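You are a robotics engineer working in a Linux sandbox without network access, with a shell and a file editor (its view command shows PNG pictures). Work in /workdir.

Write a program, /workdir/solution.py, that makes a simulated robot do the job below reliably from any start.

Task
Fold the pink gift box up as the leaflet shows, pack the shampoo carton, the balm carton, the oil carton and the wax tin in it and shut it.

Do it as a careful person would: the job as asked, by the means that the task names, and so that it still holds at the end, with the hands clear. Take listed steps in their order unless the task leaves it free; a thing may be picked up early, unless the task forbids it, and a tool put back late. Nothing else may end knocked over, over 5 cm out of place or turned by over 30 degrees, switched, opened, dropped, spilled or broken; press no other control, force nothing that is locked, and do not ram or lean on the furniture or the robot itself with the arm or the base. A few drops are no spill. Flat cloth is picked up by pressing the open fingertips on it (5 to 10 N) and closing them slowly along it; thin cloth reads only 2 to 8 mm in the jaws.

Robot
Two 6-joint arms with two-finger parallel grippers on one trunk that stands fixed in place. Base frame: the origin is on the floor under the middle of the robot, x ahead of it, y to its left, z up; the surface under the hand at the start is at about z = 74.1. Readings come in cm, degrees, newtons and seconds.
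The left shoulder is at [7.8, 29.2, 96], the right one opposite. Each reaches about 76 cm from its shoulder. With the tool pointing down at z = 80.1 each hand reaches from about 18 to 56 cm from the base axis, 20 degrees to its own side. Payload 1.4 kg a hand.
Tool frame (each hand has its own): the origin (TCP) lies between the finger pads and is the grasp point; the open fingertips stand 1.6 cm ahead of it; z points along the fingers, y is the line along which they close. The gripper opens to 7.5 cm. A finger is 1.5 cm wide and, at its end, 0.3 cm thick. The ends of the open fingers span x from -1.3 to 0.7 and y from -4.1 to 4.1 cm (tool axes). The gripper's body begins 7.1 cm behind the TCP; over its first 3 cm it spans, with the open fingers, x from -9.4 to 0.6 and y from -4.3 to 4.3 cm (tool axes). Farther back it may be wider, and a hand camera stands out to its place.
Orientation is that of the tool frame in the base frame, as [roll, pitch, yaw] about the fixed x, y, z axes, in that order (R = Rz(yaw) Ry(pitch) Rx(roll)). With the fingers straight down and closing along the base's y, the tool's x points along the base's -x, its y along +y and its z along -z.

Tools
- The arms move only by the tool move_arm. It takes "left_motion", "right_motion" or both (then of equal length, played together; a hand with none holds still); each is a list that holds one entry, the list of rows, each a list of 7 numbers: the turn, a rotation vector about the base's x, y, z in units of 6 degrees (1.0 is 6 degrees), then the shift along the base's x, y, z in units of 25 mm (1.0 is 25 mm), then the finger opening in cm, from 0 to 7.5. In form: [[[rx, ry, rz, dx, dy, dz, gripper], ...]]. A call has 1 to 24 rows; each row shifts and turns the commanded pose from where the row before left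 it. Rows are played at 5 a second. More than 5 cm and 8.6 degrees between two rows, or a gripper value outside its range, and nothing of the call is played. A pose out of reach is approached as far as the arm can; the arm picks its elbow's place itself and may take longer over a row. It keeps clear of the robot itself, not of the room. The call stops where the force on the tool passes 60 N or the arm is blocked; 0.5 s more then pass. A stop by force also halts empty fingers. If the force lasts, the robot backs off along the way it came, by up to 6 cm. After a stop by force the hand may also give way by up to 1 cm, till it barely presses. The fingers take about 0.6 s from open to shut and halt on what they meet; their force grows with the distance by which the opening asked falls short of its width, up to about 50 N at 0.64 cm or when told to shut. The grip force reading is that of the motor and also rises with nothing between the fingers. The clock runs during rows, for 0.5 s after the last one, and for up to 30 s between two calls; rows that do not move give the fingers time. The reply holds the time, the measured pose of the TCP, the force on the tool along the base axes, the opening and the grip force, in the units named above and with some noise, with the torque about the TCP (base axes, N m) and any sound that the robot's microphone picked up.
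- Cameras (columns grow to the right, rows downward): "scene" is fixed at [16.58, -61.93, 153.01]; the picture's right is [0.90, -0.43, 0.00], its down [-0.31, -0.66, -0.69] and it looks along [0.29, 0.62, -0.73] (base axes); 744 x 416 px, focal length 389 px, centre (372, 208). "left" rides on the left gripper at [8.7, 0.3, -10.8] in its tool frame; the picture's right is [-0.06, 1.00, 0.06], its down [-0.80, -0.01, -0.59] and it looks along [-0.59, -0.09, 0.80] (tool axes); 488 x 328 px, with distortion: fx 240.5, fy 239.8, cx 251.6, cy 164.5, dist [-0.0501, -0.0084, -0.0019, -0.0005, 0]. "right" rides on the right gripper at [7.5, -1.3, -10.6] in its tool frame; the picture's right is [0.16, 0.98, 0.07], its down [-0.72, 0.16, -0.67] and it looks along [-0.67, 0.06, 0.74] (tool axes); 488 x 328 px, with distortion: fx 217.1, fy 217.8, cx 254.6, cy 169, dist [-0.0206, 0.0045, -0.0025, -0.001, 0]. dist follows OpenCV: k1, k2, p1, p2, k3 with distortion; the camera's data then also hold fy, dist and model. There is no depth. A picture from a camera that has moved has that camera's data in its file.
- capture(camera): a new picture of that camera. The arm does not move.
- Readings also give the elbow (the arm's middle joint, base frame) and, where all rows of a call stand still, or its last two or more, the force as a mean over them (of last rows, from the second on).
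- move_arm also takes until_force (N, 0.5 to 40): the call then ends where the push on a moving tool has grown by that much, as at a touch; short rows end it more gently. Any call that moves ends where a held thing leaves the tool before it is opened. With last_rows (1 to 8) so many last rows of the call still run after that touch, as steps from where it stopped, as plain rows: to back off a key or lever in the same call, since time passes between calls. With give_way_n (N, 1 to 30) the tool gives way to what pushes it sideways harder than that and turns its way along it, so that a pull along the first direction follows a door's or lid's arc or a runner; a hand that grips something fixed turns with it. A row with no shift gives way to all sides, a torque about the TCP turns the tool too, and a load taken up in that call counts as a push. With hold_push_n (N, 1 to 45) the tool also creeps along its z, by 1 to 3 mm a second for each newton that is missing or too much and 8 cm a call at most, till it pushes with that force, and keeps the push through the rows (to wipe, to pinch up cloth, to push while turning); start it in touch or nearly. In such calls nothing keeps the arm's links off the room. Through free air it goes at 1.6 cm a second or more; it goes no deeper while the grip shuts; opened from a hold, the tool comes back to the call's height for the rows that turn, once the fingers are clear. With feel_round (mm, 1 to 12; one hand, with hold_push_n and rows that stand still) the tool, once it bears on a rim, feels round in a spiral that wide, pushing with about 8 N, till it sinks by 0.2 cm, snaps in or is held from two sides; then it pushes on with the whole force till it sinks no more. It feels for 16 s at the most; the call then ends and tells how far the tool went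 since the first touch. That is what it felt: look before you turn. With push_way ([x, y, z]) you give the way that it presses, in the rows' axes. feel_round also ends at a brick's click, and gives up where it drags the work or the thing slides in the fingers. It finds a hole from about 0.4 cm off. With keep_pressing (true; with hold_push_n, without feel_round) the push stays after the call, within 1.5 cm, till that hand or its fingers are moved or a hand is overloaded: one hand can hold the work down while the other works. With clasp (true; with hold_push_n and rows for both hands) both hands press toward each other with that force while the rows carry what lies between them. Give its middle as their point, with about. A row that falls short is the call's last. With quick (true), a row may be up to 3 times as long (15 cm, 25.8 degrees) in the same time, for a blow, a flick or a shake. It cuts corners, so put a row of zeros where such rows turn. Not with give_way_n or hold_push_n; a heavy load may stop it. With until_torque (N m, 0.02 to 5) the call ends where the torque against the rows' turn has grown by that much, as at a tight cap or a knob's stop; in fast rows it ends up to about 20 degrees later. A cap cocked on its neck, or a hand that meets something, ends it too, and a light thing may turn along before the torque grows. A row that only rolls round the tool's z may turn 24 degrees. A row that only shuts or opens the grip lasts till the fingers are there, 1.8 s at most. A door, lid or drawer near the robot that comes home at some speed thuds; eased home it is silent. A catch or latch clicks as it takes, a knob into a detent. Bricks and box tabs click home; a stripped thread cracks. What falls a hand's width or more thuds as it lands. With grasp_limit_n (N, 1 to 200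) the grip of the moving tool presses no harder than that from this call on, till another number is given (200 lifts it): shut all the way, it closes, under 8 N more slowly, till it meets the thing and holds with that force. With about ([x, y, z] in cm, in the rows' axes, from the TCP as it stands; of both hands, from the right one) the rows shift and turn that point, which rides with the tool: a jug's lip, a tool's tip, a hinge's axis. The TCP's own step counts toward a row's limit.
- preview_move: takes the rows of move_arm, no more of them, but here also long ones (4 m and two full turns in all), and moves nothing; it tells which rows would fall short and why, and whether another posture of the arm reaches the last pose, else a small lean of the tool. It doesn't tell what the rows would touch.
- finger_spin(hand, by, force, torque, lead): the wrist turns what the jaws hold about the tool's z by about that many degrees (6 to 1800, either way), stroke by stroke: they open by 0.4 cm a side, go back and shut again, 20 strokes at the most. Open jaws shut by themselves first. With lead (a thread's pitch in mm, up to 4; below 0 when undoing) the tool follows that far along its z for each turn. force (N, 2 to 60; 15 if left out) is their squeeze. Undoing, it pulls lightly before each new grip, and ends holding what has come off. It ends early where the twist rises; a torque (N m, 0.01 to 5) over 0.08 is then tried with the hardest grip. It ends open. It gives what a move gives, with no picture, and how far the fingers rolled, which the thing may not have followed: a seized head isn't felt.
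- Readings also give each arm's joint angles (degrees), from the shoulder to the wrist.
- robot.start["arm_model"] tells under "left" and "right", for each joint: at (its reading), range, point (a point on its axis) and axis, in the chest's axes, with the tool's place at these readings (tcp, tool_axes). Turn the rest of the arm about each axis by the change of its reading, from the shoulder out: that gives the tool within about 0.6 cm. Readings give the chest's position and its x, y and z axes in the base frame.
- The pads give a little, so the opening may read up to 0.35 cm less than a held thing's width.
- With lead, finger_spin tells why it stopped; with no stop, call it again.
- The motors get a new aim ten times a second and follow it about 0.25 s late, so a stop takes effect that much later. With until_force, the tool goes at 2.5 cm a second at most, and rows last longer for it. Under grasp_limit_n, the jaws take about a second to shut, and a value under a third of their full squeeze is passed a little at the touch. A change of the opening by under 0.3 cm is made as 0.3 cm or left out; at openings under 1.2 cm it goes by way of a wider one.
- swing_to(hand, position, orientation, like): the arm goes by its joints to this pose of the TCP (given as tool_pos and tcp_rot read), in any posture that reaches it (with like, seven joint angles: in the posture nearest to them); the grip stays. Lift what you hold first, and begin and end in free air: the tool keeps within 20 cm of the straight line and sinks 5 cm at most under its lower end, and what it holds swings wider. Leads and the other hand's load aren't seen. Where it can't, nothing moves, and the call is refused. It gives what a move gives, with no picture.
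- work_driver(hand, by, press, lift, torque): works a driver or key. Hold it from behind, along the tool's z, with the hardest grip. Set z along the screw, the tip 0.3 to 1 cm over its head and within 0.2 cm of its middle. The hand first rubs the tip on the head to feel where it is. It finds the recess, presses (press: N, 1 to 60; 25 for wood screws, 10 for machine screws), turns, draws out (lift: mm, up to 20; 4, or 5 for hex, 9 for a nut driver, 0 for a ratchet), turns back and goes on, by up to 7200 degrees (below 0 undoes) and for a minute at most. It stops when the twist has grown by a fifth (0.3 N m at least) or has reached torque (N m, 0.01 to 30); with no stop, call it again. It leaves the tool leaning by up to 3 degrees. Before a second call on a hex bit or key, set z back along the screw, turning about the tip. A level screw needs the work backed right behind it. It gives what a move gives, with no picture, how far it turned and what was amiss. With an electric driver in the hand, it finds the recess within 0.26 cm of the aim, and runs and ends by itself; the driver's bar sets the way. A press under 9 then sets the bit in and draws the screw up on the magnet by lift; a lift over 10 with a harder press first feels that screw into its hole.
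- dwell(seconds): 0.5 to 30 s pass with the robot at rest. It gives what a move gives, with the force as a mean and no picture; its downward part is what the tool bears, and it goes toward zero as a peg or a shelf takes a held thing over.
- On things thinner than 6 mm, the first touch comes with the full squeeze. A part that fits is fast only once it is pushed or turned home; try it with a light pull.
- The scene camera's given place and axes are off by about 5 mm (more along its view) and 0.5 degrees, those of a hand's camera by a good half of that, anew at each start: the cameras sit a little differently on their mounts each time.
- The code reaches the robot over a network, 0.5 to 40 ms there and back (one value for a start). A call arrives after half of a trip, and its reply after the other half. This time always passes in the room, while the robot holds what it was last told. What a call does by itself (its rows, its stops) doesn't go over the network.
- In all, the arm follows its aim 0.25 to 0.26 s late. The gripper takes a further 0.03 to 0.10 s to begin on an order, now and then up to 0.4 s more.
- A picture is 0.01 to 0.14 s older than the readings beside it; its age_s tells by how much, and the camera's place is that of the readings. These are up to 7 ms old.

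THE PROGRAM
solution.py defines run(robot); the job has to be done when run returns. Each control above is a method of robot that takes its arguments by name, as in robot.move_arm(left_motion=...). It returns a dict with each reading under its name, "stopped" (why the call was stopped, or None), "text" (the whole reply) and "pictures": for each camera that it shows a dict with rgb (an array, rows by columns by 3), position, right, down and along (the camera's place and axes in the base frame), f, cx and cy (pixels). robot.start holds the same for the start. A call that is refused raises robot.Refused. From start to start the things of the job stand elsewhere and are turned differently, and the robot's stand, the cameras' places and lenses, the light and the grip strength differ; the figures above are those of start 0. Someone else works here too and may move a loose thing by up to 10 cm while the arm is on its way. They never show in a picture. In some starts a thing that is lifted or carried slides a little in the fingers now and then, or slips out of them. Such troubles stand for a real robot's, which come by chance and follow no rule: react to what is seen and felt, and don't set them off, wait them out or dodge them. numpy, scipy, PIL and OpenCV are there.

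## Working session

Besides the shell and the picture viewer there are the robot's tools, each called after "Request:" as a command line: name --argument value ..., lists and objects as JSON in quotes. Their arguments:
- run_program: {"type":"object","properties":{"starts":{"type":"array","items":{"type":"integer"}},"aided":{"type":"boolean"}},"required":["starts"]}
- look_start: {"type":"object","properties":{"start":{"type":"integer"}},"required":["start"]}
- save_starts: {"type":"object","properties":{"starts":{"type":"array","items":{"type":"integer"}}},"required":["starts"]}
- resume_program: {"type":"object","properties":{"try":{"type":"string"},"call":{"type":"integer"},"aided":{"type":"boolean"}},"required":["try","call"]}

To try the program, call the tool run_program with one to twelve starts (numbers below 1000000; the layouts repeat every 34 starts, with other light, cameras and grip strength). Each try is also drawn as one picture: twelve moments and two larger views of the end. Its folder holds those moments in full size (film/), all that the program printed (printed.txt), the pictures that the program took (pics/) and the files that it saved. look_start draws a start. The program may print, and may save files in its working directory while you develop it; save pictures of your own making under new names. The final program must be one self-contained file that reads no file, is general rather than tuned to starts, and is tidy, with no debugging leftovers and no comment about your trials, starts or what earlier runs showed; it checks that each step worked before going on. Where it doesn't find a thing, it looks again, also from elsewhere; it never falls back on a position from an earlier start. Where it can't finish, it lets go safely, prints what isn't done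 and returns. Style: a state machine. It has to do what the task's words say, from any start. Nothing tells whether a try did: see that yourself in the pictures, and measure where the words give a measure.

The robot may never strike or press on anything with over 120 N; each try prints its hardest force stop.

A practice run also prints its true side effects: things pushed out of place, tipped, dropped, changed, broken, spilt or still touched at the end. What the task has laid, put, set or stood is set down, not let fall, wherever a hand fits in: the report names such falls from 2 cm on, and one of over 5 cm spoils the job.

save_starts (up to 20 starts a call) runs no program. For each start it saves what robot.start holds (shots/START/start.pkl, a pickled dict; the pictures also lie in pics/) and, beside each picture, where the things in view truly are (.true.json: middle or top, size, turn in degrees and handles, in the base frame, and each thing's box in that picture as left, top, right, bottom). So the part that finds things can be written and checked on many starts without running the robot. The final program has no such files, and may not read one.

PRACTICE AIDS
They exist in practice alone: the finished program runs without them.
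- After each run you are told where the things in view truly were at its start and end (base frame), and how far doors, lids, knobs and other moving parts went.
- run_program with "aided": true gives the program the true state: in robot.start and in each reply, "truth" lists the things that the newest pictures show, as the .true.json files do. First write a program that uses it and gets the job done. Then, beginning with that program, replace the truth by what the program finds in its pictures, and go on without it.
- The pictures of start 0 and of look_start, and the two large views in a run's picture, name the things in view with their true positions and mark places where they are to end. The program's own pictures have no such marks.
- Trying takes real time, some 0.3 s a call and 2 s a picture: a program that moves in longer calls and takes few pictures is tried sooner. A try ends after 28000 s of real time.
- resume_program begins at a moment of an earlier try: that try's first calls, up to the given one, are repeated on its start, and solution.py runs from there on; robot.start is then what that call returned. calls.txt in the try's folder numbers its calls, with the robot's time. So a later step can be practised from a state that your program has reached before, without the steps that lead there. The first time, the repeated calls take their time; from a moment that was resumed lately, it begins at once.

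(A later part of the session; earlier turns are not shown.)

```bash
cd /workdir && cat src/e_rig.py
```

```text
# ---------------------------------------------------------------- moving

class Setback(Exception):
    """A step went wrong and may be tried again."""


class Step(namedtuple("Step", "T grip force point", defaults=((0, 0, 0), pad()))):
    """A true tool pose and an opening, with the force that this point of the tool is to exert there."""

    def raised(self, height):
        return Step(pose(p=(0, 0, height)) @ self.T, self.grip, point=self.point)

    def load(self, hand, q):
        """By how much the soft joints must be commanded beyond q to give that force."""
        if not np.any(self.force):
            return np.zeros(6)
        axes, points = joint_axes(hand, q)
        return (np.cross(apply(self.T, self.point) - points, self.force) * axes).sum(1) / 100 / STIFFNESS


class Arm:
    def __init__(self, robot, hand, world):
        self.robot, self.hand, self.world = robot, hand, world
        self.sag, self.way = np.zeros(6), np.zeros(6)
        self.take(robot.start)
        self.grip = float(np.clip(self.width, 0, WIDE))
        self.halt()
        self.mate, self.clicks = None, 0
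        self.carried = None   # the good in the jaws, in the tool's frame

    @staticmethod
    def pose_read(reply, hand):
        return pose(Rotation.from_euler("xyz", reply[hand + "_tcp_rot"], degrees=True).as_matrix(),
                    reply[hand + "_tool_pos"])

    def take(self, reply):
        self.read = ik(self.hand, self.pose_read(reply, self.hand))
        self.width = reply[self.hand + "_grip_width"]
        self.squeeze = reply[self.hand + "_gripper_force"]
        self.force = np.array(reply[self.hand + "_ft_force"], float)

    def bend(self):
        lag = self.read - self.command
        return GEAR_GIVE * lag + 0.1 * np.tanh(lag / 0.2)

    def error(self):
        return self.world.joint_error(self.hand, self.read)

    def joints(self):
        return self.read + self.bend() + self.error()

    def place(self):
        return fk(self.hand, self.joints())

    def balls(self):
        return ball_places(self.hand, self.joints(), self.width)

    def here(self):
        return Step(self.place(), self.grip)

    def carry(self, good):
        """Notes how the good sits in the jaws, which centre it between them."""
        good = good.moved(inv(self.place()))
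        self.carried = good.moved(pose(p=-good.place()[1] * EY))

    def orders_to(self, step, speed):
        """Commanded joints and openings that lead straight to the step, at most speed cm apart."""
        start, load, grip = fk(self.hand, self.aim + self.error()), self.load, self.grip
        turn = rotvec(step.T[:3, :3] @ start[:3, :3].T)
        shift = apply(step.T, step.point) - apply(start, step.point)
        goal = ik(self.hand, step.T)
        more = step.load(self.hand, goal) - load
        n = int(max(norm(shift) / speed, (norm(turn) + norm(more)) / min(3 + 2 * speed, 7),
                    abs(step.grip - grip) / (2 * speed), abs(goal - self.error() - self.aim)[2] / (2.5 + 3 * speed))) + 1
        orders = []
        for t in np.arange(1, n + 1) / n:
            R = cv2.Rodrigues(np.radians(t * turn))[0] @ start[:3, :3]
            q = ik(self.hand, tool_at(R, apply(start, step.point) + t * shift, step.point))
            aim = q - self.world.joint_error(self.hand, q)
            self.way = np.clip(self.way + (aim - self.aim) / 0.15, -1, 1)
            self.aim, self.load, self.grip = aim, load + t * more, grip + t * (step.grip - grip)
            command = aim + (1 + GEAR_GIVE) * self.load - self.sag + STICTION * self.way
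            orders.append((np.clip(command, JOINT_LOW - 1, JOINT_HIGH + 1), float(np.clip(self.grip, 0, WIDE))))
        return orders

    def play(self, orders, **options):
        """Plays as many orders as one call takes, and returns those that are left."""
        rows = []
        while orders:
            (before, after), grip = fk(self.hand, [self.command, orders[0][0]]), orders[0][1]
            turn, shift = rotvec(after[:3, :3] @ before[:3, :3].T), after[:3, 3] - before[:3, 3]
            n = int(max(norm(turn) / 8.4, norm(shift) / 4.8)) + 1
            if len(rows) + n > 24:
                break
            rows += [[*(turn / 6 / n).tolist(), *(shift / 2.5 / n).tolist(), grip]] * n
            self.command, orders = orders[0][0], orders[1:]
        reply = self.robot.move_arm(**{self.hand + "_motion": [rows]}, **options)
        self.take(reply)
        self.clicks += reply["text"].count("click")
        if reply["stopped"]:
            self.halt()
            self.mate.take(reply)
            if norm(self.mate.force) < 9:
                self.mate.halt()
            raise Setback(f"the {self.hand} arm was stopped")
        if any(float(short) > 1 for short in re.findall(r"short by ([\d.]+) cm", reply["text"])):
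            self.aim, self.load = self.read, np.zeros(6)
            raise Setback(f"the {self.hand} arm fell short")
        return orders

    def halt(self):
        """After a stop, an arm is commanded to about where it is."""
        self.command, self.aim, self.load = self.read, self.read, np.zeros(6)

    def realign(self):
        """In free air, an arm that is far off its aim shows where its command truly is."""
        if abs(self.read - self.command).max() > 1.3:
            self.sag = np.clip(self.sag, -0.4, 0.4)
            self.command, self.aim = self.read - self.sag + STICTION * self.way, self.read

    def go(self, *steps, speed=1.0, rest=0, **options):
        read, load = self.read, self.load
        orders = [order for step in steps for order in self.orders_to(step, speed)]
        orders += orders[-1:] * rest
        while orders:
            orders = self.play(orders, **options)
        self.world.arm_moved(self.hand, max(abs(self.read - read) + 8 * abs(self.load - load)), self.load)

    def glide(self, *steps, speed=3.0, **options):
        """A move that ends in free air, and so shows how far the joints sag."""
        self.go(*steps, speed=speed, rest=1, **options)
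        self.sag += np.clip(0.7 * (self.read - self.aim), -0.7, 0.7)

    def relax(self):
        """Stops pushing, where the hand is."""
        self.go(self.here(), speed=0.6)

    def miss(self, step):
        return apply(self.place(), step.point) - apply(step.T, step.point)

    def settle(self, step, speed=1.5):
        for _ in range(3):
            self.glide(step, speed=speed)
            if norm(self.miss(step)) < 0.15:
                break

    def follow(self, steps, push, most, stride=0.8):
        """Pushes along closely spaced steps, as hard as it takes up to a limit; tells whether it got to the end."""
        places = np.array([apply(step.T, step.point) for step in steps])
        ways = np.gradient(places, axis=0)
        along = np.append(0, np.cumsum(norm(np.diff(places, axis=0))))
        done, stalls = 0.0, 0
        while done < along[-1] - 0.5 * stride and stalls < 3:
            i = min(np.searchsorted(along, done + stride), len(steps) - 1)
            self.go(steps[i]._replace(force=steps[i].force + push * unit(ways[i])), speed=0.5)
            got = along[np.argmin([norm(self.miss(step)) for step in steps])]
            push = np.clip(push + 2.5 * (along[i] - got), 0, most)
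            stalls, done = stalls + (push == most and got < done + 0.1), got
        return stalls < 3


class Rig:
    """Both arms and the cameras, and the room they have."""

    def __init__(self, robot):
        self.robot = robot
        self.world = World({hand: inv(Arm.pose_read(robot.start, hand)) @ View(hand, robot.start["pictures"][hand]).T
                            for hand in HANDS})
        self.arms = {hand: Arm(robot, hand, self.world) for hand in HANDS}
        for hand in HANDS:
            self.arms[hand].mate = self.arms[OTHER[hand]]
        self.gains = dict.fromkeys(CAMERAS, 1)
        self.doubts = {}   # the ranges of the creases that are being worked on
        for camera in CAMERAS:
            view = self.view_of(camera, robot.start)
            self.gains[camera] = view.grey_gains(self.world.eye(view), self.world.x[2])

    def picture(self, camera):
        return self.view_of(camera, self.robot.capture(camera=camera))

    def view_of(self, camera, reply):
        view = View(camera, reply["pictures"][camera], self.gains[camera])
        if camera in HANDS:
            arm = self.arms[camera]
            view.read = arm.read = ik(camera, view.T @ inv(self.world.mounts[camera]))
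            view.bend = arm.bend()
        eye = self.world.eye(view)
        for hand, arm in self.arms.items():
            view.hide_balls(eye, arm.balls(), RADII + (0.1 if hand == camera else 0.7))
            if camera == "scene":
                base, _, elbow = frames(hand, arm.joints())[:3, :3, 3]
                view.hide_balls(eye, np.vstack([np.linspace(base, elbow, 7), base - 6 * EZ]), [5] * 8)
        return view

    def goods_about(self, but=None):
        world = self.world
        goods = [*world.goods.values(), *(good.moved(world.box()) for good in world.packed.values())]
        return [good for good in goods if good.name != but]

    def inspect(self, cameras=CAMERAS, earlier=()):
        """A look that finds out anew how the creases stand that are being worked on."""
        return self.look(cameras, self.doubts, earlier)

    def look(self, cameras=CAMERAS, doubts=None, earlier=()):
        """Updates the box from new pictures; doubts gives the range of each crease whose angle is not known."""
        views = [self.picture(camera) for camera in cameras]
        carried = [arm.carried.moved(arm.place()) for arm in self.arms.values() if arm.carried]
        masks = [view.free.copy() for view in views]
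        for view, good in itertools.product(views, self.goods_about() + carried):
            if good.name not in self.world.packed or self.world.angle("lid") < 45:
                view.hide(view.project(self.world.eye(view), good._replace(size=good.size + (1, 1, 0)).corners()))
        self.world.update([*earlier, *views], doubts or {})
        for view, mask in zip(views, masks):
            view.free = mask
        return views

    def standing(self, but=None):
        """Blocks for the goods and for the panels that rise from the table, but for one and what it carries."""
        poses = {name: T for name, T in self.world.poses().items() if but not in lineage(name)}
        blocks = [block for block in panel_blocks(poses) if top_of(block) > self.world.x[2] + 1]
        return blocks + [good.block() for good in self.goods_about(but)]

    def inland(self, points):
        """How far behind the table's near edge these points lie."""
        return apply(inv(self.world.table), points)[..., 0]

    def off_leaflet(self, points):
        """How far these points are from the space behind the blank where the leaflet stands."""
        inland, aside, height = np.moveaxis(apply(inv(self.world.table), points) - self.world.x[2] * EZ, -1, 0)
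        return np.maximum(self.world.depth + 0.25 * height - inland, abs(aside) - 26)

    def room(self, hand, steps, blocks=(), blades=False, beyond=0):
        """The least room (cm) that these steps leave to the joints' ends and to all around; and the arm's balls."""
        q = np.array([ik(hand, step.T) for step in steps])
        room = joint_margin(q - self.arms[hand].error()).min() / 3
        if room < -3:
            return room, None
        loads = np.array([step.load(hand, posture) for step, posture in zip(steps, q)])
        grips, pressing = np.array([step.grip for step in steps]), abs(loads).max(1) > 3
        balls = ball_places(hand, q, grips)
        swept = np.concatenate([balls, ball_places(hand, (q + loads)[pressing], grips[pressing])])
        height = balls[..., 2] - self.world.x[2]
        gaps = [room, joint_margin(q + loads - self.arms[hand].error()) / 3, (25 - abs(loads)) / 2,
                (q[:, 2] - JOINT_LOW[2] - 12 * pressing) / 3,
                (swept[..., 0] - RADII - np.interp(swept[..., 2], (90, 100), (16, 14)))[:, BALLS[:, 0] == 6],
                (height - RADII)[:, ~BLADE], self.off_leaflet(balls) + beyond - RADII]
        gaps += [self.inland(apply(step.T, step.point)) - 1 for step in steps if step.force[2] < -10]
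        gaps += [(block_distance(balls, *block) - RADII)[:, blades | ~BLADE] + 1 for block in blocks]
        return min(np.min(gap) for gap in gaps), swept

    @staticmethod
    def apart(balls, others):
        """The room between two arms, over any number of postures of each."""
        a, b = balls.reshape(-1, 3), others.reshape(-1, 3)
        return (cdist(a, b) - np.resize(RADII, len(a))[:, None] - np.resize(RADII, len(b))).min() - 3

    def rank(self, options, *around):
        """Options (cost, hand, steps, payload) as (room, cost, hand, balls, payload), the best first."""
        ranked = [(*self.room(hand, steps, *around), cost, hand, payload) for cost, hand, steps, payload in options]
        ranked = [(room, cost, hand, balls, payload) for room, balls, cost, hand, payload in ranked if room > -1]
        return sorted(ranked, key=lambda option: option[1] - self.comfort(option[0]))

    @staticmethod
    def comfort(room):
        return -6 * np.exp(-room)

    def best(self, ranked):
        """The best of the ranked options, and how good it is."""
        return (self.comfort(ranked[0][0]) - ranked[0][1], ranked[0][4]) if ranked else (-np.inf, None)

    def choose(self, works, holds):
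        """The best pair of ranked options that go with each other, and how good it is."""
        best = (-np.inf, None, None)
        for room, cost, hand, balls, work in works:
            for room2, cost2, hand2, balls2, hold in holds:
                score = self.comfort(room) + self.comfort(room2) - cost - cost2
                if score <= best[0]:
                    break
                if hand2 != hand:
                    score += self.comfort(self.apart(balls, balls2) / 2)
                    best = max(best, (score, work, hold), key=lambda pair: pair[0])
        return best

    def over(self, step):
        """The step, lifted clear of all that stands on the table."""
        step = step.raised(max(self.world.x[2] + WALL + 2.8 - apply(step.T, pad())[2], 0))
        balls = BALLS[BALLS[:, 0] == 6]
        places = apply(step.T, balls[:, 1:4] + np.outer(balls[:, 5], EY) * step.grip / 2)
        places = np.vstack([places] + [arm.carried.moved(step.T).corners() for arm in self.arms.values() if arm.carried])
        lifts, radii = np.arange(0, 20.0), np.pad(balls[:, 4], (0, len(places) - len(balls)))
        close = [(block_distance(places + lifts[:, None, None] * EZ, *block) - radii).min(1) < 2 for block in self.standing()]
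        return step.raised(max(lifts[np.any(close, 0)], default=-1) + 1 if close else 0)

    def parked(self, hand):
        return Step(pose(DOWN, (32, 36 * SIDE[hand], self.world.x[2] + 19)), self.arms[hand].grip)

    def route(self, hand, start, goal):
        """Steps from one pose to another by the joints, never sinking below the lower end, and over all in between."""
        a, b = ik(hand, start.T), ik(hand, goal.T)
        shares = np.linspace(0, 1, int(abs(b - a).max() / 12) + 2)
        steps = [Step(fk(hand, a + t * (b - a)), start.grip + t * (goal.grip - start.grip)) for t in shares]
        heights = np.array([apply(step.T, pad())[2] for step in steps])
        between = [step.raised(max(min(heights[[0, -1]]) - z, 0)) for step, z in zip(steps[1:-1], heights[1:-1])]
        return [steps[0], *map(self.over, between), steps[-1]]

    def travel(self, **goals):
        """Brings the hands to these steps in free air, one at a time, by the shortest way with room."""
        blocks, best = self.standing(), (-np.inf, [])
        for parks in ((), ("left",), ("right",), HANDS, HANDS[::-1]):
            for order in itertools.permutations(goals):
                now, legs, room = {hand: arm.here() for hand, arm in self.arms.items()}, [], np.inf
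                for hand, goal in [(hand, self.parked(hand)) for hand in parks] + [(hand, goals[hand]) for hand in order]:
                    steps, still = self.route(hand, now[hand], goal), now[OTHER[hand]]
                    free, balls = self.room(hand, steps[1:], blocks, True)
                    if balls is not None:
                        free = min(free, self.apart(balls, ball_places(OTHER[hand], ik(OTHER[hand], still.T), still.grip)) / 2)
                    room, now[hand] = min(room, free), goal
                    legs.append((hand, steps[1:]))
                score = self.comfort(room) - 0.1 * sum(len(steps) for _, steps in legs)
                if set(parks) <= set(goals) and score > best[0]:
                    best = (score, legs)
        for hand, steps in best[1]:
            if len(steps) > 1 or not np.allclose(steps[0].T, self.arms[hand].place(), atol=0.05, rtol=0.02):
                self.arms[hand].glide(*steps, speed=4.0)

    def park(self):
        self.travel(**{hand: self.parked(hand) for hand in HANDS})

    def overlook(self):
        """Looks at the box from over its two ends."""
        x, y, z = self.world.x[:3]
        self.travel(**{hand: self.over(Step(pose(DOWN, (min(x, 38), y + 4 + 17 * SIDE[hand], z + 17)), 0.5)) for hand in HANDS})
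        self.inspect()

    def alone(self, hand, step):
        """Brings one hand over the step, with the other out of the way."""
        self.travel(**{OTHER[hand]: self.parked(OTHER[hand]), hand: self.over(step)})

    def lift(self, *hands):
        """Takes the hands straight up, leaning them back where the arm could not follow else."""
        for hand in hands:
            here = self.arms[hand].here()
            axis = joint_axes(hand, self.arms[hand].read)[0][1]
            ups = [self.over(here._replace(T=tool_at(rot(axis, -lean) @ here.T[:3, :3], apply(here.T, pad()))))
                   for lean in (0, 10, 20, 35, -15)]
            self.arms[hand].glide(max(ups, key=lambda up: min(joint_margin(ik(hand, up.T)), 2)), speed=2.0)
```

```bash
cd /workdir && sed -n 278,296p src/f_fold.py && cat src/d_world.py && cat dev/xl.py && cat mk.py
```

```text
    def drag(self, place):
        """Takes the box by a wall and draws it to this place (x, y, yaw)."""
        world, here, options = self.world, self.world.x[World.PLACE], []
        for cost, s in itertools.chain(*[self.stances(name, (0, -4, 4)) for name in self.handles()]):
            with world.box_at(place):
                room = self.room(s.hand, [s.astride(7, 3.5), s.astride(2.8, 3.5)], self.standing())[0]
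            if room > -1:
                options.append((cost - self.comfort(room), s.hand, [s.astride(7, 3.5), s.astride(2.8, 3.5)], s))
        stance = self.best(self.rank(options, self.standing()))[1]
        if stance is None:
            if norm(place - here) < 6:
                raise Setback("no hand can draw the box")
            return self.drag((here + place) / 2)
        arm = self.arms[stance.hand]
        self.alone(stance.hand, stance.astride(7, 3.5))
        self.look_again([stance.hand, "scene"])
        arm.settle(stance.astride(5.8, 3.5))
        arm.go(stance.astride(2.8, 3.5), stance.astride(2.8, 0), speed=0.6, rest=2, grasp_limit_n=35)
        grasp, path = inv(arm.place()) @ world.box(), []


# ---------------------------------------------------------------- what is known

class World:
    """A Kalman filter over the box's pose, its crease angles, and the errors of the arms and cameras."""

    BOX = np.arange(4)                                  # x, y, table height, yaw
    PLACE = np.array([0, 1, 3])
    CREASE = {name: 3 + i for i, name in enumerate(NAMES) if i}
    OFFSET = {"left": np.arange(18, 24), "right": np.arange(24, 30)}
    PLAY = {"left": np.arange(30, 36), "right": np.arange(36, 42)}
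    MOUNT = {"left": np.arange(42, 48), "right": np.arange(48, 54), "scene": np.arange(54, 60)}
    PLAY_SD = np.array([0.2, 0.2, 0.22, 0.3, 0.3, 0.25])

    def __init__(self, mounts):
        self.mounts = mounts
        self.x = np.zeros(60)
        self.x[2] = 74.0
        sd = np.full(60, 0.1)
        sd[self.BOX] = 2, 2, 0.9, 4
        sd[self.MOUNT["scene"]] = 0.5, 0.5, 0.9, 0.5, 0.5, 0.5
        for hand in HANDS:
            sd[self.OFFSET[hand]] = 1.0, 1.3, 1.8, 2.8, 2.2, 2.5
            sd[self.PLAY[hand]] = self.PLAY_SD
            sd[self.MOUNT[hand]] = 0.25, 0.25, 0.4, 0.3, 0.3, 0.3
        self.P = np.diag(sd ** 2)
        self.table, self.depth = pose(p=(20, 0, 0)), 40.0   # the table's near edge, and how far it is free behind that
        self.goods, self.packed = {}, {}                    # loose goods in the base frame, packed ones in the box's

    def box(self, x=None):
        x = self.x if x is None else x
        return pose(rot(EZ, x[3]), x[:3])

    @contextmanager
    def box_at(self, place):
        """Imagines the box at another place (x, y, yaw)."""
        here = self.x[self.PLACE]
        self.x[self.PLACE] = place
        try:
            yield
        finally:
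            self.x[self.PLACE] = here

    def angle(self, name):
        return self.x[self.CREASE[name]]

    def poses(self, x=None, changes=()):
        x = self.x if x is None else x
        return folded(self.box(x), {**{name: x[i] for name, i in self.CREASE.items()}, **dict(changes)})

    def joint_error(self, hand, q, x=None):
        """By how much the unloaded joints truly differ from their readings."""
        x = self.x if x is None else x
        error = x[self.OFFSET[hand]] + x[self.PLAY[hand]]
        error[3] -= 0.9 * sin(q[1] + q[2] + q[3] - 180)
        return error

    def eye(self, view, x=None):
        x = self.x if x is None else x
        T = view.T
        if view.camera in HANDS:
            q = view.read + view.bend + self.joint_error(view.camera, view.read, x)
            T = fk(view.camera, q) @ self.mounts[view.camera]
        return T @ nudge(x[self.MOUNT[view.camera]])

    def expect(self, name, angle, sd=0.1):
        i = self.CREASE[name]
        self.x[i], self.P[i, :], self.P[:, i] = angle, 0, 0
        self.P[i, i] = sd ** 2

    def loosen_box(self, shift, turn):
        self.P[self.PLACE, self.PLACE] += shift ** 2, shift ** 2, turn ** 2

    def arm_moved(self, hand, degrees, load):
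        i, keep = self.PLAY[hand], 0.95 * np.exp(-degrees / 40)
        self.x[i] *= keep
        self.P[i, :] *= keep
        self.P[:, i] *= keep
        self.P[i, i] += (1 - keep ** 2) * (self.PLAY_SD + 0.06 * abs(load)) ** 2

    def measure(self, J, miss, sd):
        gain = self.P @ J.T @ np.linalg.inv(J @ self.P @ J.T + np.eye(len(J)) * sd ** 2)
        self.x = self.x + gain @ miss
        self.P = self.P - gain @ J @ self.P

    def find_box(self, views, yaws):
        """Puts the box where its shape best covers the pink in the views; tells how well it does (1 at best)."""
        maps, best = [], (-np.inf,)
        for view in views:
            px, seen = view.table_pixels(self.eye(view), self.x[2])
            maps.append(np.float32(seen * (2.0 * sample(view.tinted(PINK), px) - 1)))
        share = 1 / np.maximum(np.sum(np.abs(maps), 0), 1)
        for yaw in yaws:
            poses, score = self.poses(np.r_[self.x[:3], yaw, self.x[4:]]), 0
            for view, evidence in zip(views, maps):
                eye, shape = self.eye(view)[:3, 3] - self.x[:3], np.zeros((145, 145), np.float32)
                for name, T in poses.items():
                    rays = apply(T, np.insert(PANELS[name].outline, 2, MID, 1)) - self.x[:3] - eye
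                    shadow = eye[:2] - rays[:, :2] * eye[2] / np.minimum(rays[:, 2:], -1)
                    cv2.fillPoly(shape, [np.rint(shadow / CELL + 72).astype(np.int32)], 1)
                rim = cv2.dilate(shape, np.ones((9, 9))) - shape
                score = score + cv2.filter2D(evidence * share, -1, 0.5 * (shape / shape.sum() - rim / rim.sum()),
                                             borderType=cv2.BORDER_CONSTANT)
            best = max(best, (score.max(), *GRID.reshape(-1, 3)[score.argmax(), :2], yaw))
        self.x[self.PLACE] = best[1:]
        self.loosen_box(1.5, 4)
        return best[0]

    def find_table(self, views):
        """Finds the table's near edge as the longest straight line before the blank."""
        evidence = np.zeros(GRID.shape[:2], np.float32)
        for view in views:
            px, seen = view.table_pixels(self.eye(view), self.x[2])
            seen = cv2.erode(np.uint8(seen & (sample(view.pink, px) < 25) & ~TRUNK), np.ones((3, 5)))
            shade = cv2.blur(np.log(sample(view.rgb, px) + 10), (1, 3))
            change = norm(np.roll(shade, 1, 1) - np.roll(shade, -1, 1))
            grey = np.roll(np.ptp(shade, axis=2), -3, 1) < 0.2
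            evidence += np.clip(change / 0.15 - 0.3, 0, 1) * seen * grey
        blank, y, best = apply(self.box(), EDGE_PLACE), GRID[:, :1, 1], (-np.inf,)
        for turn in np.arange(-15, 15.1, 0.5):
            depths = blank @ rot(EZ, turn)[:, 0]
            edges = depths.min() - np.arange(-10, 17, CELL)
            x = (edges - y * sin(turn)) / cos(turn)
            lengths = sample(evidence, (np.stack(np.broadcast_arrays(x, y), -1) - GRID[0, 0, :2]) / CELL).sum(0)
            best = max(best, (lengths.max(), turn, edges[lengths.argmax()], depths.max()))
        _, turn, edge, farthest = best
        middle = apply(self.box(), (0, 7, 0)) @ rot(EZ, turn)[:, 1]
        self.table, self.depth = pose(rot(EZ, turn)) @ pose(p=(edge, middle, 0)), farthest + 4 - edge

    def sight_fingers(self, view, grip):
        """Corrects a hand camera's mount by where its picture shows the two fingertips."""
        i, J, miss = self.MOUNT[view.camera], [], []
        for finger in (1, -1):
            def corners(six):
                return view.project(self.mounts[view.camera] @ nudge(six), blade_corners(finger, grip))
            px = corners(self.x[i])
            origin = np.rint(px[0]).astype(int) - (14, 8)
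            shape = np.full((28 * 8, 29 * 8), 255, np.uint8)
            cv2.fillConvexPoly(shape, cv2.convexHull(np.rint((px - origin) * 8 + 3.5).astype(np.int32)), 0)
            shape = cv2.GaussianBlur(cv2.resize(shape, (29, 28), interpolation=cv2.INTER_AREA), (0, 0), 1)
            window = view.bright[origin[1] - 16:origin[1] + 44, origin[0] - 16:origin[0] + 45]
            match = cv2.matchTemplate(np.minimum(window, np.percentile(window, 60)), shape.astype(np.float32),
                                      cv2.TM_CCOEFF_NORMED)
            _, best, _, at = cv2.minMaxLoc(cv2.resize(match, None, fx=5, fy=5, interpolation=cv2.INTER_CUBIC))
            if best < 0.9:
                return False
            rows = np.zeros((2, len(self.x)))
            rows[:, i] = np.transpose([(corners(self.x[i] + 0.01 * u)[0] - px[0]) / 0.01 for u in np.eye(6)])
            J.append(rows)
            miss.append((np.array(at) - 2) / 5 - 16)
        self.measure(np.vstack(J), np.concatenate(miss), 0.6)
        return True

    def edge_jacobian(self, view, x, eye, poses, edges):
        """How each edge sample moves along its normal with each unknown."""
        local = apply(inv(eye), edges.place)
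        grad_local = np.stack([((view.lens(local + 0.01 * u) - edges.px) * edges.normal).sum(1) / 0.01
                               for u in np.eye(3)], 1)
        grad = grad_local @ eye[:3, :3].T

        def turned(axes, points):
            return RAD * (np.cross(edges.place, grad) @ axes.T - grad @ np.cross(axes, points).T)

        J = np.zeros((len(grad), len(x)))
        axes = np.array([EZ] + [poses[name][:3, :3] @ PANELS[name].axis for name in NAMES[1:]])
        points = np.array([apply(poses[name], PANELS[name].crease) for name in NAMES])
        J[:, 3:18] = turned(axes, points) * CARRIES[:, edges.panel].T
        J[:, :3] = grad
        J[:, self.MOUNT[view.camera]] = -np.hstack([grad_local, RAD * np.cross(local, grad_local)])
        if view.camera in HANDS:
            arm = -turned(*joint_axes(view.camera, view.read + self.joint_error(view.camera, view.read, x)))
            J[:, self.OFFSET[view.camera]] = J[:, self.PLAY[view.camera]] = arm
        return J

    def fit(self, views, start, skip=()):
        """The estimate and its covariance that best match the edges in these views, but for the skipped panels."""
        counts = ~CARRIES[[NAMES.index(names.split("&")[0]) for names in skip]].any(0)
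        x, prior = start.copy(), np.linalg.inv(self.P)
        H = prior
        for share in (1, 0.65, 0.4, 0.25, 0.14, 0.07, 0, 0):
            poses, parts = self.poses(x), []
            for view in views:
                eye = self.eye(view, x)
                edges = visible_edges(view, eye, poses)
                if len(edges.px) < 8:
                    continue
                J = self.edge_jacobian(view, x, eye, poses, edges)
                reach = np.maximum(1.5, share * np.minimum(1.5 * np.sqrt(((J @ self.P) * J).sum(1)), 24))
                miss, found = find_edges(view, edges, reach)
                parts.append((J, miss, reach, found * counts[edges.panel] * np.minimum(edges.length / 12, 0.7)))
            if not parts:
                break
            J, miss, reach, weight = map(np.concatenate, zip(*parts))
            step = np.zeros(len(x))
            for narrow in (1, 0.7, 0.5):
                w = weight / (1 + ((miss - J @ step) / (narrow * reach + 0.5)) ** 2) ** 2
                w /= np.maximum(1, 0.3 * reach) ** 2
                H = prior + J.T @ (J * w[:, None])
                step = np.linalg.solve(H, J.T @ (w * miss) - prior @ (x - start))
            x += step
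        P = np.linalg.inv(H)
        return x, (P + P.T) / 2

    def support(self, views, x, slack=1.5):
        """For each panel: the length of its edges (pixels) that the views bear out, and the length they should."""
        poses, hit, due = self.poses(x), np.zeros(len(NAMES)), np.zeros(len(NAMES))
        for view in views:
            edges = visible_edges(view, self.eye(view, x), poses)
            if len(edges.px):
                miss, found = find_edges(view, edges, slack)
                hit += np.bincount(edges.panel, edges.length * found * np.exp(-0.5 * (miss / slack) ** 2), len(NAMES))
                due += np.bincount(edges.panel, edges.length, len(NAMES))
        return hit, due

    def merits(self, views, x, guesses, slack):
        """How well the views bear out each guess at the creases. The edges are looked at for the likelier ones only."""
        guesses = np.array([[guess.get(name, x[i]) for name, i in self.CREASE.items()] for guess in guesses])
        xs = [np.r_[x[:4], guess, x[18:]] for guess in guesses]
        foldings, merits = [self.poses(guess) for guess in xs], np.full(len(xs), -np.inf)
        areas = sum(likeness(view, self.eye(view, x), foldings) for view in views) - 0.25 * abs(guesses - self.x[4:18]).sum(1)
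        for k in np.argsort(-areas)[:40]:
            hit, due = self.support(views, xs[k], slack)
            merits[k] = areas[k] + (hit - 0.4 * due).sum()
        return merits

    def scan(self, views, x, doubts):
        """The best few guesses at the doubtful creases, each within its range."""
        grid = np.array(list(itertools.product(*[np.arange(low, high + 1, 2 + len(doubts)) for low, high in doubts.values()])))
        guesses = [{name: angle for names, angle in zip(doubts, row) for name in names.split("&")} for row in grid]
        merits = self.merits(views, x, guesses, 2.5)
        for _ in range(3):
            best = merits.argmax()
            merits[abs(grid - grid[best]).max(1) < 13] = -np.inf
            yield guesses[best]

    def observe(self, views, doubts):
        """Takes in the views, and tells what share of the box's outline they bear out."""
        creases = [i for i in self.CREASE.values() if self.P[i, i] > 0.02]
        self.P[creases, creases] += 4
        best, fits = self.fit(views, self.x, doubts), []
        if doubts:
            for guess in self.scan(views, best[0], doubts):
                start = self.x.copy()
                for name, angle in guess.items():
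                    self.expect(name, self.angle(name), 2 + len(guess))
                    start[self.CREASE[name]] = angle
                fits.append(self.fit(views, start))
            best = max(fits, key=lambda fit: self.merits(views, fit[0], [{}], 1.5)[0])
        self.x, self.P = best
        hit, due = self.support(views, self.x)
        return hit.sum() / (due.sum() + 1)

    def update(self, views, doubts):
        """Like observe, but searches for the box anew if it is not where it was."""
        before = self.x.copy(), self.P.copy()
        share = self.observe(views, doubts)
        if share < 0.6 and len(views) > 1:
            first, (self.x, self.P) = (self.x, self.P), before
            self.find_box(views, self.x[3] + np.arange(-45, 46, 3))
            again = self.observe(views, doubts)
            if again > share + 0.1:
                return again
            self.x, self.P = first
        return share
_attempt = attempt
class Halt(Exception): pass
Dev.until = None; Dev.fails = 0; Dev.maxfails = 99; Dev.ck = True
def attempt(job, step):
    t = time.process_time(); P("==", step.__name__)
    try: step(job); ok = True
    except (Setback, job.robot.Refused) as e: P("SETBACK", str(e)[:200], traceback.extract_tb(e.__traceback__)[-1].name, [f.name for f in traceback.extract_tb(e.__traceback__)[1:4]]); ok = False
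    if ok and Dev.ck and step.__name__ != "recover": checkpoint(job, step.__name__)
    P("   cpu %.0f" % (time.process_time() - t))
    Dev.fails += not ok
    if Dev.fails > Dev.maxfails or (ok and step.__name__ == Dev.until): raise Halt
    return ok
def trace(cls, *names):
    for n in names:
        def f(self, *a, _f=getattr(cls, n), _n=n, **k):
            P(" ", _n, *[short(x) if isinstance(x, (Stance, Astride, Hold)) else x.name if isinstance(x, Good) else x.hand if isinstance(x, Arm) else np.round(x, 1) if isinstance(x, (float, np.ndarray)) else x for x in a]); return _f(self, *a, **k)
        setattr(cls, n, f)
trace(Folder, "drag", "crack", "ratchet", "poke_ear", "turn_ear", "scoop_front", "roll_front", "seat_front", "curl_front", "press_tabs", "raise_lid", "press", "bear_down")
trace(Packer, "pick", "stow", "draw_near", "set_down"); trace(Job, "tuck_flap")
#!/usr/bin/env python3
import sys,glob,zlib,base64,py_compile,pickle
s="".join(open(f).read() for f in sorted(glob.glob('/workdir/src/[a-z]_*.py')))
if len(sys.argv)>1:
    s+=open('/workdir/dev/hook.py').read()+open('/workdir/dev/xl.py').read();ck=None
    if len(sys.argv)>2:
        d=glob.glob('/workdir/runs/%s*'%sys.argv[2]);d=min(d,key=len)
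        ck=pickle.load(open(d+'/looks.pkl','rb'))[int(sys.argv[3])]['ck'] if sys.argv[3].isdigit() else open(d+'/ck_%s.pkl'%sys.argv[3],'rb').read()
        print(d.split('/')[-1],'call',pickle.loads(ck)['calls']);ck=base64.b64encode(zlib.compress(ck))
    s+="CK = %r\nSTART = %r\n"%(ck,sys.argv[4] if len(sys.argv)>4 else "SURVEY")+open('/workdir/dev/%s.py'%sys.argv[1]).read()
open('/workdir/solution.py','w').write(s);py_compile.compile('/workdir/solution.py',doraise=True)
import os
if os.environ.get('U'): s=s.replace('Dev.until = None\n','Dev.until = %r\n'%os.environ['U']);open('/workdir/solution.py','w').write(s)
exec(compile(s,'solution.py','exec'),{'__name__':'x'})
```

```bash
cd /workdir && cat src/b_blank.py && cat dev/brief.py && cat o.sh f.sh && cat dev/off.py
```

```text
# ---------------------------------------------------------------- the blank
# Its own frame has the origin on the table under the floor's middle, and y toward the lid.

BOARD = 0.29
MID = BOARD / 2
HALF_X, HALF_Y, WALL, LID = 9.16, 8.16, 4.72, 15.29
TOP = WALL + BOARD
Panel = namedtuple("Panel", "parent crease axis outline")


def blank_panels():
    def whole(half):
        return half + [(-x, y) for x, y in half[::-1]]

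    panels = {
        "floor": (None, (0, 0), EX, whole([(HALF_X, -HALF_Y), (HALF_X, HALF_Y)])),
        "front": ("floor", (0, -HALF_Y), -EX, whole([(HALF_X, -12.88), (HALF_X, -HALF_Y)])),
        "rim": ("front", (0, -12.88), -EX, whole([(8.68, -13.54), (8.68, -12.88)])),
        "inner": ("rim", (0, -13.54), -EX, whole([(3.4, -17.95), (3.4, -18.18), (6.75, -18.18), (6.75, -17.95),
                                                  (8.68, -17.95), (8.68, -13.54)])),
        "back": ("floor", (0, HALF_Y), EX, whole([(HALF_X, HALF_Y), (HALF_X, 12.87)])),
        "lid": ("back", (0, 12.87), EX, whole([(8.7, 12.87), (8.7, 28.16)])),
        "flap": ("lid", (0, 28.16), EX, whole([(8.2, 28.16), (7.0, 32.0)])),
    }
    for s, tag in ((1, "+"), (-1, "-")):
        for name, parent, crease, axis, outline in (
            ("side", "floor", (HALF_X, 0), -s * EY, [(HALF_X, -7.82), (13.9, -7.82), (13.9, 7.82), (HALF_X, 7.82)]),
            ("front ear", "side" + tag, (11.5, -7.82), -EX,
             [(9.36, -13.66), (12.55, -13.66), (13.72, -11.7), (13.72, -7.82), (9.36, -7.82)]),
            ("back ear", "side" + tag, (11.5, 7.82), EX,
             [(9.36, 7.82), (13.72, 7.82), (13.72, 11.3), (12.55, 13.1), (9.36, 13.1)]),
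            ("wing", "lid", (8.7, 21.8), -s * EY,
             [(8.7, 13.5), (9.7, 13.85), (10.9, 15.0), (11.8, 16.3), (12.5, 17.7), (12.5, 26.0), (8.7, 27.45)]),
        ):
            panels[name + tag] = (parent, (s * crease[0], crease[1]), axis, [(s * x, y) for x, y in outline][::s])
    return {name: Panel(parent, np.array([*crease, MID]), axis, np.array(outline, float))
            for name, (parent, crease, axis, outline) in panels.items()}


PANELS = blank_panels()
NAMES = list(PANELS)
SIDES = ("side+", "side-")
SLOTS = [np.array([(x, -7.78), (x, -7.26), (x + 3.65, -7.26), (x + 3.65, -7.78)]) for x in (-6.9, 3.25)]


def lineage(name):
    return [name] + lineage(PANELS[name].parent) if name else []


CARRIES = np.array([[a in lineage(b) for b in NAMES] for a in NAMES])


def cell(xy):
    return np.clip(np.rint((xy + (16, 20)) * 20), 0, (639, 1079)).astype(np.int32)


def blank_map():
    """Raster of the flat blank: each cell holds its panel's number, or -1."""
    raster = np.full((1080, 640), -1, np.int32)
    for i, name in enumerate(NAMES):
        cv2.fillPoly(raster, [cell(PANELS[name].outline)], i)
    return cv2.fillPoly(raster, [cell(slot) for slot in SLOTS], -1)


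BLANK_MAP = blank_map()


def panel_at(xy):
    ij = cell(xy)
    return BLANK_MAP[ij[..., 1], ij[..., 0]]


def edge_samples(step=0.6):
    """Points along all panel edges: panel number, place, outward direction, and whether the edge is a cut one."""
    rows = []
    for i, name in enumerate(NAMES):
        for loop in [PANELS[name].outline] + (SLOTS if name == "floor" else []):
            for a, b in zip(loop, np.roll(loop, -1, 0)):
                n, out = int(round(norm(b - a) / step)), unit(b - a)[::-1] * (1, -1)
                for k in range(n):
                    p = a + (b - a) * (k + 0.5) / n
                    rows.append((i, *p, MID, *out, 0, panel_at(p + 0.09 * out) < 0))
    rows = np.array(rows)
    return rows[:, 0].astype(int), rows[:, 1:4], rows[:, 4:7], rows[:, 7] > 0


EDGE_PANEL, EDGE_PLACE, EDGE_OUT, EDGE_CUT = edge_samples()


def folded(box, angles):
    """Pose of each panel, from flat coordinates to the base frame."""
    poses = {}
    for name, (parent, crease, axis, _) in PANELS.items():
        R = rot(axis, angles.get(name, 0.0))
        poses[name] = poses[parent] @ pose(R, crease - R @ crease) if parent else box
    return poses


def crease_frame(name):
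    """In flat coordinates: the origin is under the crease, x points out along the flat panel, z up."""
    _, crease, axis, _ = PANELS[name]
    return pose(np.column_stack([np.cross(EZ, axis), -axis, EZ]), crease * (1, 1, 0))


def panel_blocks(poses):
    return [(T, np.append(PANELS[name].outline.min(0), 0), np.append(PANELS[name].outline.max(0), BOARD))
            for name, T in poses.items()]


def hits(poses, eye, targets):
    """For each panel and each ray from the eye through a target: how far along they meet (1 at the target)."""
    T, numbers = np.array(list(poses.values())), [[NAMES.index(name)] for name in poses]
    start = np.einsum("pji,pj->pi", T[:, :3, :3], eye - T[:, :3, 3])[:, None]
    way = (targets - eye) @ T[:, :3, :3]
    face = MID + np.multiply.outer((0, MID), np.sign(start[..., 2] - MID))
    t = (face - start[..., 2]) / np.where(abs(way[..., 2]) < 1e-6, 1e-6, way[..., 2])
    hit = (t > 0) & (panel_at(start[..., :2] + t[..., None] * way[..., :2]) == numbers)
    return np.where(hit, t, np.inf).min(0)
import sys,re,glob
ds=sorted(glob.glob('/workdir/runs/*'));run=sys.argv[1] if len(sys.argv)>1 else ds[-1].split('/')[-1][:3]
for d in sorted(glob.glob(f'/workdir/runs/{run}*')):
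    print('#####',d.split('/')[-1],end='')
    for l in open(d+'/out.txt'):
        l=re.sub(' +',' ',l).strip().replace('[ ','[');w=l.split()
        if not w or w[0] in('cpu','press','ratchet','turn_ear','seat_front','bear_down'): continue
        if w[0]=='==': print('\n'+w[1]+':',end=' ')
        elif w[0]=='CK': print('OK',w[2],w[-1],end=' ')
        elif w[0].startswith('look#'):
            e=[float(x) for x in re.search(r'\[(.*?)\]',l)[1].split()]
            print(w[0][4:],*([w[3]] if float(w[3])<.5 else []),*([e] if max(map(abs,e[:3]))>3 else []),l.split(']')[1].strip(),end=' ')
        elif w[0] in('crack','poke_ear'): print(w[0][:4].upper(),w[1][0],*w[-4:][w[0]!='crack':][:3],end=' ')
        elif w[0]=='>>': print('>>',l[3:90],end=' ')
        else: print(('\n' if w[0] in('END','Traceback','File') else '')+l[:170],end=' ')
    print()
#!/bin/bash
sed 's/  */ /g; s/\[ /[/g' $(ls -d /workdir/runs/${1}* | tail -1)/out.txt
#!/bin/bash
sed 's/  */ /g; s/\[ /[/g; s/ \]/]/g' $(ls -d /workdir/runs/${1}* | awk '{print length, $0}' | sort -n | head -1 | cut -d' ' -f2)/full.txt | sed -n "/look#$2 /,/look#$3 /p" | cut -c1-140
exec(open('/workdir/dev/lk.py').read().split("\nif __name__")[0])
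def job_at(run,i):
    d=min(glob.glob(f'/workdir/runs/{run}*'),key=len)
    d=pickle.loads(pickle.load(open(d+'/looks.pkl','rb'))[i]['ck']) if isinstance(i,int) else pickle.load(open(d+f'/ck_{i}.pkl','rb'))
    rig=Job.__new__(Job); rig.__dict__.update(d["rig"]); rig.world=World(None); rig.world.__dict__.update(d["world"]); rig.arms={}
    rig.world.goods={n: Good(*g) for n,g in d["goods"].items()}; rig.world.packed={n: Good(*g) for n,g in d["packed"].items()}
    for h in HANDS:
        a=rig.arms[h]=Arm.__new__(Arm); a.__dict__.update(d["arms"][h]); a.world,a.carried=rig.world,a.carried and Good(*a.carried)
    rig.truth=d
    return rig
def short(s): return None if s is None else tuple(np.round(x,1).tolist() if isinstance(x,(float,tuple)) else x for x in s[1:])
```

```bash
cd /workdir && U=fold_front ./mk.py x1 079_start0 fold_ears FRONT; cat dev/x1.py; cat dev/hook.py
```

```text
079_start0 call 501
def main(robot):
    Dev.cheat = False; Dev.verbose = 0; Dev.maxfails = 7; Dev.until = None
    work(restore(Job, robot) if CK else Job(robot), State[START])


# ======== dev hook
import pickle, base64, zlib, traceback, time
np.set_printoptions(suppress=True, linewidth=200, precision=2)
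SHORT = {"left side":"side-","right side":"side+","left front ear":"front ear-","right front ear":"front ear+","left back ear":"back ear-","right back ear":"back ear+","front wall":"front","wall top":"rim","inner wall":"inner","back wall":"back","lid":"lid","left lid wing":"wing-","right lid wing":"wing+","lid flap":"flap"}
AB = {n: n.replace("front ear", "fe").replace("back ear", "be").replace("side", "s").replace("wing", "w") for n in NAMES}
class Dev:
    ang = {}; box = None; things = {}; calls = 0; clock = 0; verbose = True; rig = None; looks = []; cheat = True; said = {}; keep = True; fine = ()
def P(*a, files=("out.txt", "full.txt")):
    for n in files:
        with open(n, "a") as f: f.write(" ".join(str(x) for x in a) + "\n")
def V(*a): P(*a, files=("full.txt",))
def dnote(r):
    for t in r.get("truth") or []:
        n = t["name"].replace("pink gift box ", "")
        if n in SHORT: Dev.ang[SHORT[n]] = t["now"]
        elif n == "pink gift box": Dev.box = t
        else: Dev.things[n] = t
    Dev.clock = r.get("clock", Dev.clock)
def differs(n, a):
    b = Dev.said.get(n, 0)
    if n != "box": return abs(a - b) >= 2
    return b == 0 or (abs(np.array(a.replace("t", "").split(","), float) - np.array(b.replace("t", "").split(","), float)) > (0.25, 0.25, 1.5, 1.5)).any()
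def tstr(full=False):
    now = {AB[n]: int(round(a)) for n, a in Dev.ang.items()}
    if Dev.box: now["box"] = "%.1f,%.1f,%.0f,t%s" % (*Dev.box["centre"][:2], Dev.box["yaw"], Dev.box["tilt"])
    s = " ".join(f"{n}={a}" for n, a in now.items() if (a != 0 if full else differs(n, a)))
    Dev.said.update({n: a for n, a in now.items() if full or differs(n, a)})
    return s
class Spy:
    def __init__(s, r): s._r = r; s.start = r.start; s.Refused = r.Refused; dnote(r.start)
    def __getattr__(s, n):
        def f(**kw):
            Dev.calls += 1
            r = getattr(s._r, n)(**kw); dnote(r)
            if n != "capture":
                for l in r["text"].split("\n"):
                    if not l.startswith(("clock", "left_", "right_", "chest")) and "joints allow" not in l and "stops so far" not in l: P("  >>", l[:200])
            return r
        return f
_go = Arm.go
def go(self, *steps, **kw):
    try: _go(self, *steps, **kw)
    finally:
        if steps:
            B = inv(self.world.box()); s = steps[-1]; t = tstr()
            (P if Dev.verbose > (not t) else V)(f"  {self.hand[0]}", apply(B @ self.place(), s.point).round(1), "m", (B[:3, :3] @ self.miss(s)).round(1), "F", (B[:3, :3] @ -self.force).round().astype(int), "g%.1f/%.0f" % (self.width, self.squeeze), t, *["%.1f" % a for n, a in sorted(Dev.ang.items()) if AB[n] in Dev.fine])
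Arm.go = go
_look = Rig.look
def slim(v):
    return dict(camera=v.camera, T=v.T, pic=v.pic, free=np.packbits(v.free), read=v.read, bend=v.bend)
_vi = View.__init__
def vi(self, camera, picture, gains=1):
    _vi(self, camera, picture, gains); self.pic = dict(picture, gains=gains); self.pic["rgb"] = cv2.imencode(".png", np.asarray(picture["rgb"], np.uint8))[1]
View.__init__ = vi
def look(self, cameras=(*HANDS, "scene"), doubts=None, earlier=()):
    W = self.world; x0, P0 = W.x.copy(), W.P.copy()
    views = _look(self, cameras, doubts, earlier)
    if Dev.keep: Dev.looks.append(dict(views=[slim(v) for v in (*earlier, *views)], ck=pickle.dumps(snap(self)), x=x0, P=P0, x1=W.x.copy(), doubts=doubts, ang=dict(Dev.ang), box=Dev.box, things=dict(Dev.things), mounts=W.mounts, call=Dev.calls))
    hit, due = W.support(views, W.x)
    bad = {n: (round(W.angle(n)), round(a)) for n, a in Dev.ang.items() if abs(W.angle(n) - a) > 5 + 12 * (a < 0) or n in "&".join(doubts or {}).split("&")}
    e = W.x[:4] - [*Dev.box["centre"][:2], Dev.box["foot_top_z"][0], Dev.box["yaw"]] if Dev.box else W.x[:4]
    loud = bad or Dev.verbose > 1 or abs(e[:3]).max() > 2.5 or hit.sum() < 0.5 * due.sum()
    (P if loud else V)(f" look#{len(Dev.looks)-1} c{Dev.calls}", "".join(c[0] for c in cameras), "%.2f" % (hit.sum() / (due.sum() + 1)), e.round(1), " ".join(f"{AB[n]}:{a}/{b}" for n, (a, b) in bad.items()))
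    if Dev.cheat:
        for n, (a, b) in bad.items():
            if abs(a - b) > 6: W.expect(n, b, 2)
    return views
Rig.look = look
def snap(rig):
    return dict(world={k: v for k, v in rig.world.__dict__.items() if k not in ("goods", "packed")}, goods={n: tuple(g) for n, g in rig.world.goods.items()}, packed={n: tuple(g) for n, g in rig.world.packed.items()},
             arms={h: {k: (v and tuple(v) if k == "carried" else v) for k, v in a.__dict__.items() if k not in ("robot", "world", "mate")} for h, a in rig.arms.items()},
             rig={k: v for k, v in rig.__dict__.items() if k not in ("robot", "world", "arms")}, ang=Dev.ang, box=Dev.box, things=Dev.things, calls=Dev.calls)
def checkpoint(rig, tag):
    pickle.dump(snap(rig), open(f"ck_{tag}.pkl", "wb")); P(f"CK {tag} c{Dev.calls} t={Dev.clock:.0f}", tstr(True))
def restore(cls, robot):
    d = pickle.loads(zlib.decompress(base64.b64decode(CK)))
    rig = cls.__new__(cls); rig.__dict__.update(d["rig"]); rig.robot = robot
    rig.world = World(None); rig.world.__dict__.update(d["world"]); rig.arms = {}
    rig.world.goods = {n: Good(*g) for n, g in d["goods"].items()}
    rig.world.packed = {n: Good(*g) for n, g in d.get("packed", {}).items()}
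    for h in HANDS:
        a = rig.arms[h] = Arm.__new__(Arm); a.clicks = 0; a.__dict__.update(d["arms"][h]); a.robot, a.world, a.carried = robot, rig.world, a.carried and Good(*a.carried)
    for h in HANDS: rig.arms[h].mate = rig.arms[OTHER[h]]
    if any(len(r) > 2 for r in rig.doubts.values()): rig.doubts = {}
    Dev.ang, Dev.box, Dev.things, Dev.calls = d["ang"], d["box"], d["things"], d["calls"]; tstr()
    return rig
def short(s): return None if s is None else " ".join(str(np.round(x, 1).tolist() if isinstance(x, (float, tuple)) else x) for x in s[1:])
def run(robot):
    try: main(Spy(robot))
    except Halt: pass
    except Exception: P(traceback.format_exc()[-900:])
    P(f"END call {Dev.calls} t={Dev.clock:.0f}", tstr(True))
    pickle.dump(Dev.looks, open("looks.pkl", "wb"))
```

Request:
resume_program --try "079_start0" --call 501 --aided true

```text
start 0: the program ran to its end; ended at 1269 s after 321 calls; force stops 0; side effects: none; picture: runs/080_start0/film.png
truly, at the start (base frame, cm): pink gift box middle [38.3, 9.2, 74.3], turned -1.0 degrees; shampoo carton middle [31.4, -34.0, 75.3], turned 80.0 degrees; pink gift box inside top [38.3, 9.3, 74.4], turned -1.0 degrees; balm carton middle [53.5, 40.6, 75.2], turned -16.0 degrees; oil carton middle [43.0, -28.4, 75.3], turned -88.0 degrees; wax tin middle [27.4, 40.7, 75.3], turned -11.0 degrees; pink gift box left front ear middle [26.6, -1.4, 74.3], turned to -0.0 degrees (shut 90.0, open 0.0); pink gift box left back ear middle [27.0, 19.8, 74.3], turned to 0.0 degrees (shut 90.0, open 0.0); pink gift box inner wall middle [38.0, -6.7, 74.3], turned to 0.0 degrees (shut 90.0, open 0.0); pink gift box wall top middle [38.0, -4.1, 74.3], turned to -0.0 degrees (shut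 90.0, open 0.0); pink gift box left side middle [26.7, 9.4, 74.3], turned to 0.0 degrees (shut 90.0, open 0.0); pink gift box back wall middle [38.5, 19.7, 74.3], turned to -0.0 degrees (shut 90.0, open 0.0); pink gift box front wall middle [38.1, -1.4, 74.3], turned to -0.0 degrees (shut 90.0, open 0.0); pink gift box left lid wing middle [28.1, 30.2, 74.3], turned to 0.0 degrees (shut 90.0, open 0.0); pink gift box lid middle [38.6, 29.7, 74.3], turned to 0.0 degrees (shut 90.0, open 0.0); pink gift box right back ear middle [50.0, 19.4, 74.3], turned to 0.0 degrees (shut 90.0, open 0.0)
truly, at the end (base frame, cm): pink gift box middle [37.8, -4.8, 74.3], turned 3.0 degrees; shampoo carton middle [31.4, -34.0, 75.3], turned 80.0 degrees; pink gift box inside top [37.8, -4.6, 74.4], turned 3.0 degrees; balm carton middle [53.5, 40.6, 75.2], turned -16.0 degrees; oil carton middle [44.2, -26.0, 75.3], turned -87.0 degrees; pink gift box inner wall middle [38.3, -14.3, 80.6], turned to 21.7 degrees (shut 90.0, open 0.0); pink gift box wall top middle [38.3, -15.7, 78.4], turned to 51.3 degrees (shut 90.0, open 0.0); pink gift box front wall middle [38.3, -14.4, 76.2], turned to 52.2 degrees (shut 90.0, open 0.0); pink gift box left front ear middle [31.8, -12.9, 76.8], turned to 90.4 degrees (shut 90.0, open 0.0); pink gift box lid middle [36.8, 15.7, 74.3], turned to -0.0 degrees (shut 90.0, open 0.0); pink gift box right front ear middle [44.8, -12.1, 77.1], turned to 91.8 degrees (shut 90.0, open 0.0); pink gift box lid flap middle [36.3, 25.3, 74.3], turned to 0.1 degrees (shut 90.0, open 0.0); pink gift box right lid wing middle [47.2, 16.6, 74.3], turned to 0.1 degrees (shut 90.0, open 0.0); pink gift box back wall middle [37.3, 5.8, 74.3], turned to 0.0 degrees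 (shut 90.0, open 0.0); pink gift box right back ear middle [44.3, 3.4, 77.0], turned to 90.5 degrees (shut 90.0, open 0.0); pink gift box left lid wing middle [26.3, 15.5, 74.3], turned to 0.2 degrees (shut 90.0, open 0.0)
truly, parts that move: pink gift box left front ear turns from 90 (shut) to 0 (open) degrees: -0 at the start, -29.5 to 172 on the way, 90.4 at the end; pink gift box left back ear turns from 90 (shut) to 0 (open) degrees: 0 at the start, -29.9 to 172 on the way, 91.8 at the end; pink gift box inner wall turns from 90 (shut) to 0 (open) degrees: 0 at the start, -0.2 to 44.1 on the way, 21.7 at the end; pink gift box wall top turns from 90 (shut) to 0 (open) degrees: -0 at the start, -0.2 to 108.7 on the way, 51.3 at the end; pink gift box left side turns from 90 (shut) to 0 (open) degrees: 0 at the start, 0 to 149.1 on the way, 87.2 at the end; pink gift box back wall turns from 90 (shut) to 0 (open) degrees: -0 at the start, -0.4 to 0.9 on the way, 0 at the end; pink gift box front wall turns from 90 (shut) to 0 (open) degrees: -0 at the start, -0.2 to 91.2 on the way, 52.2 at the end; pink gift box left lid wing turns from 90 (shut) to 0 (open) degrees: 0 at the start, 0 to 0.2 on the way, 0.2 at the end
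```

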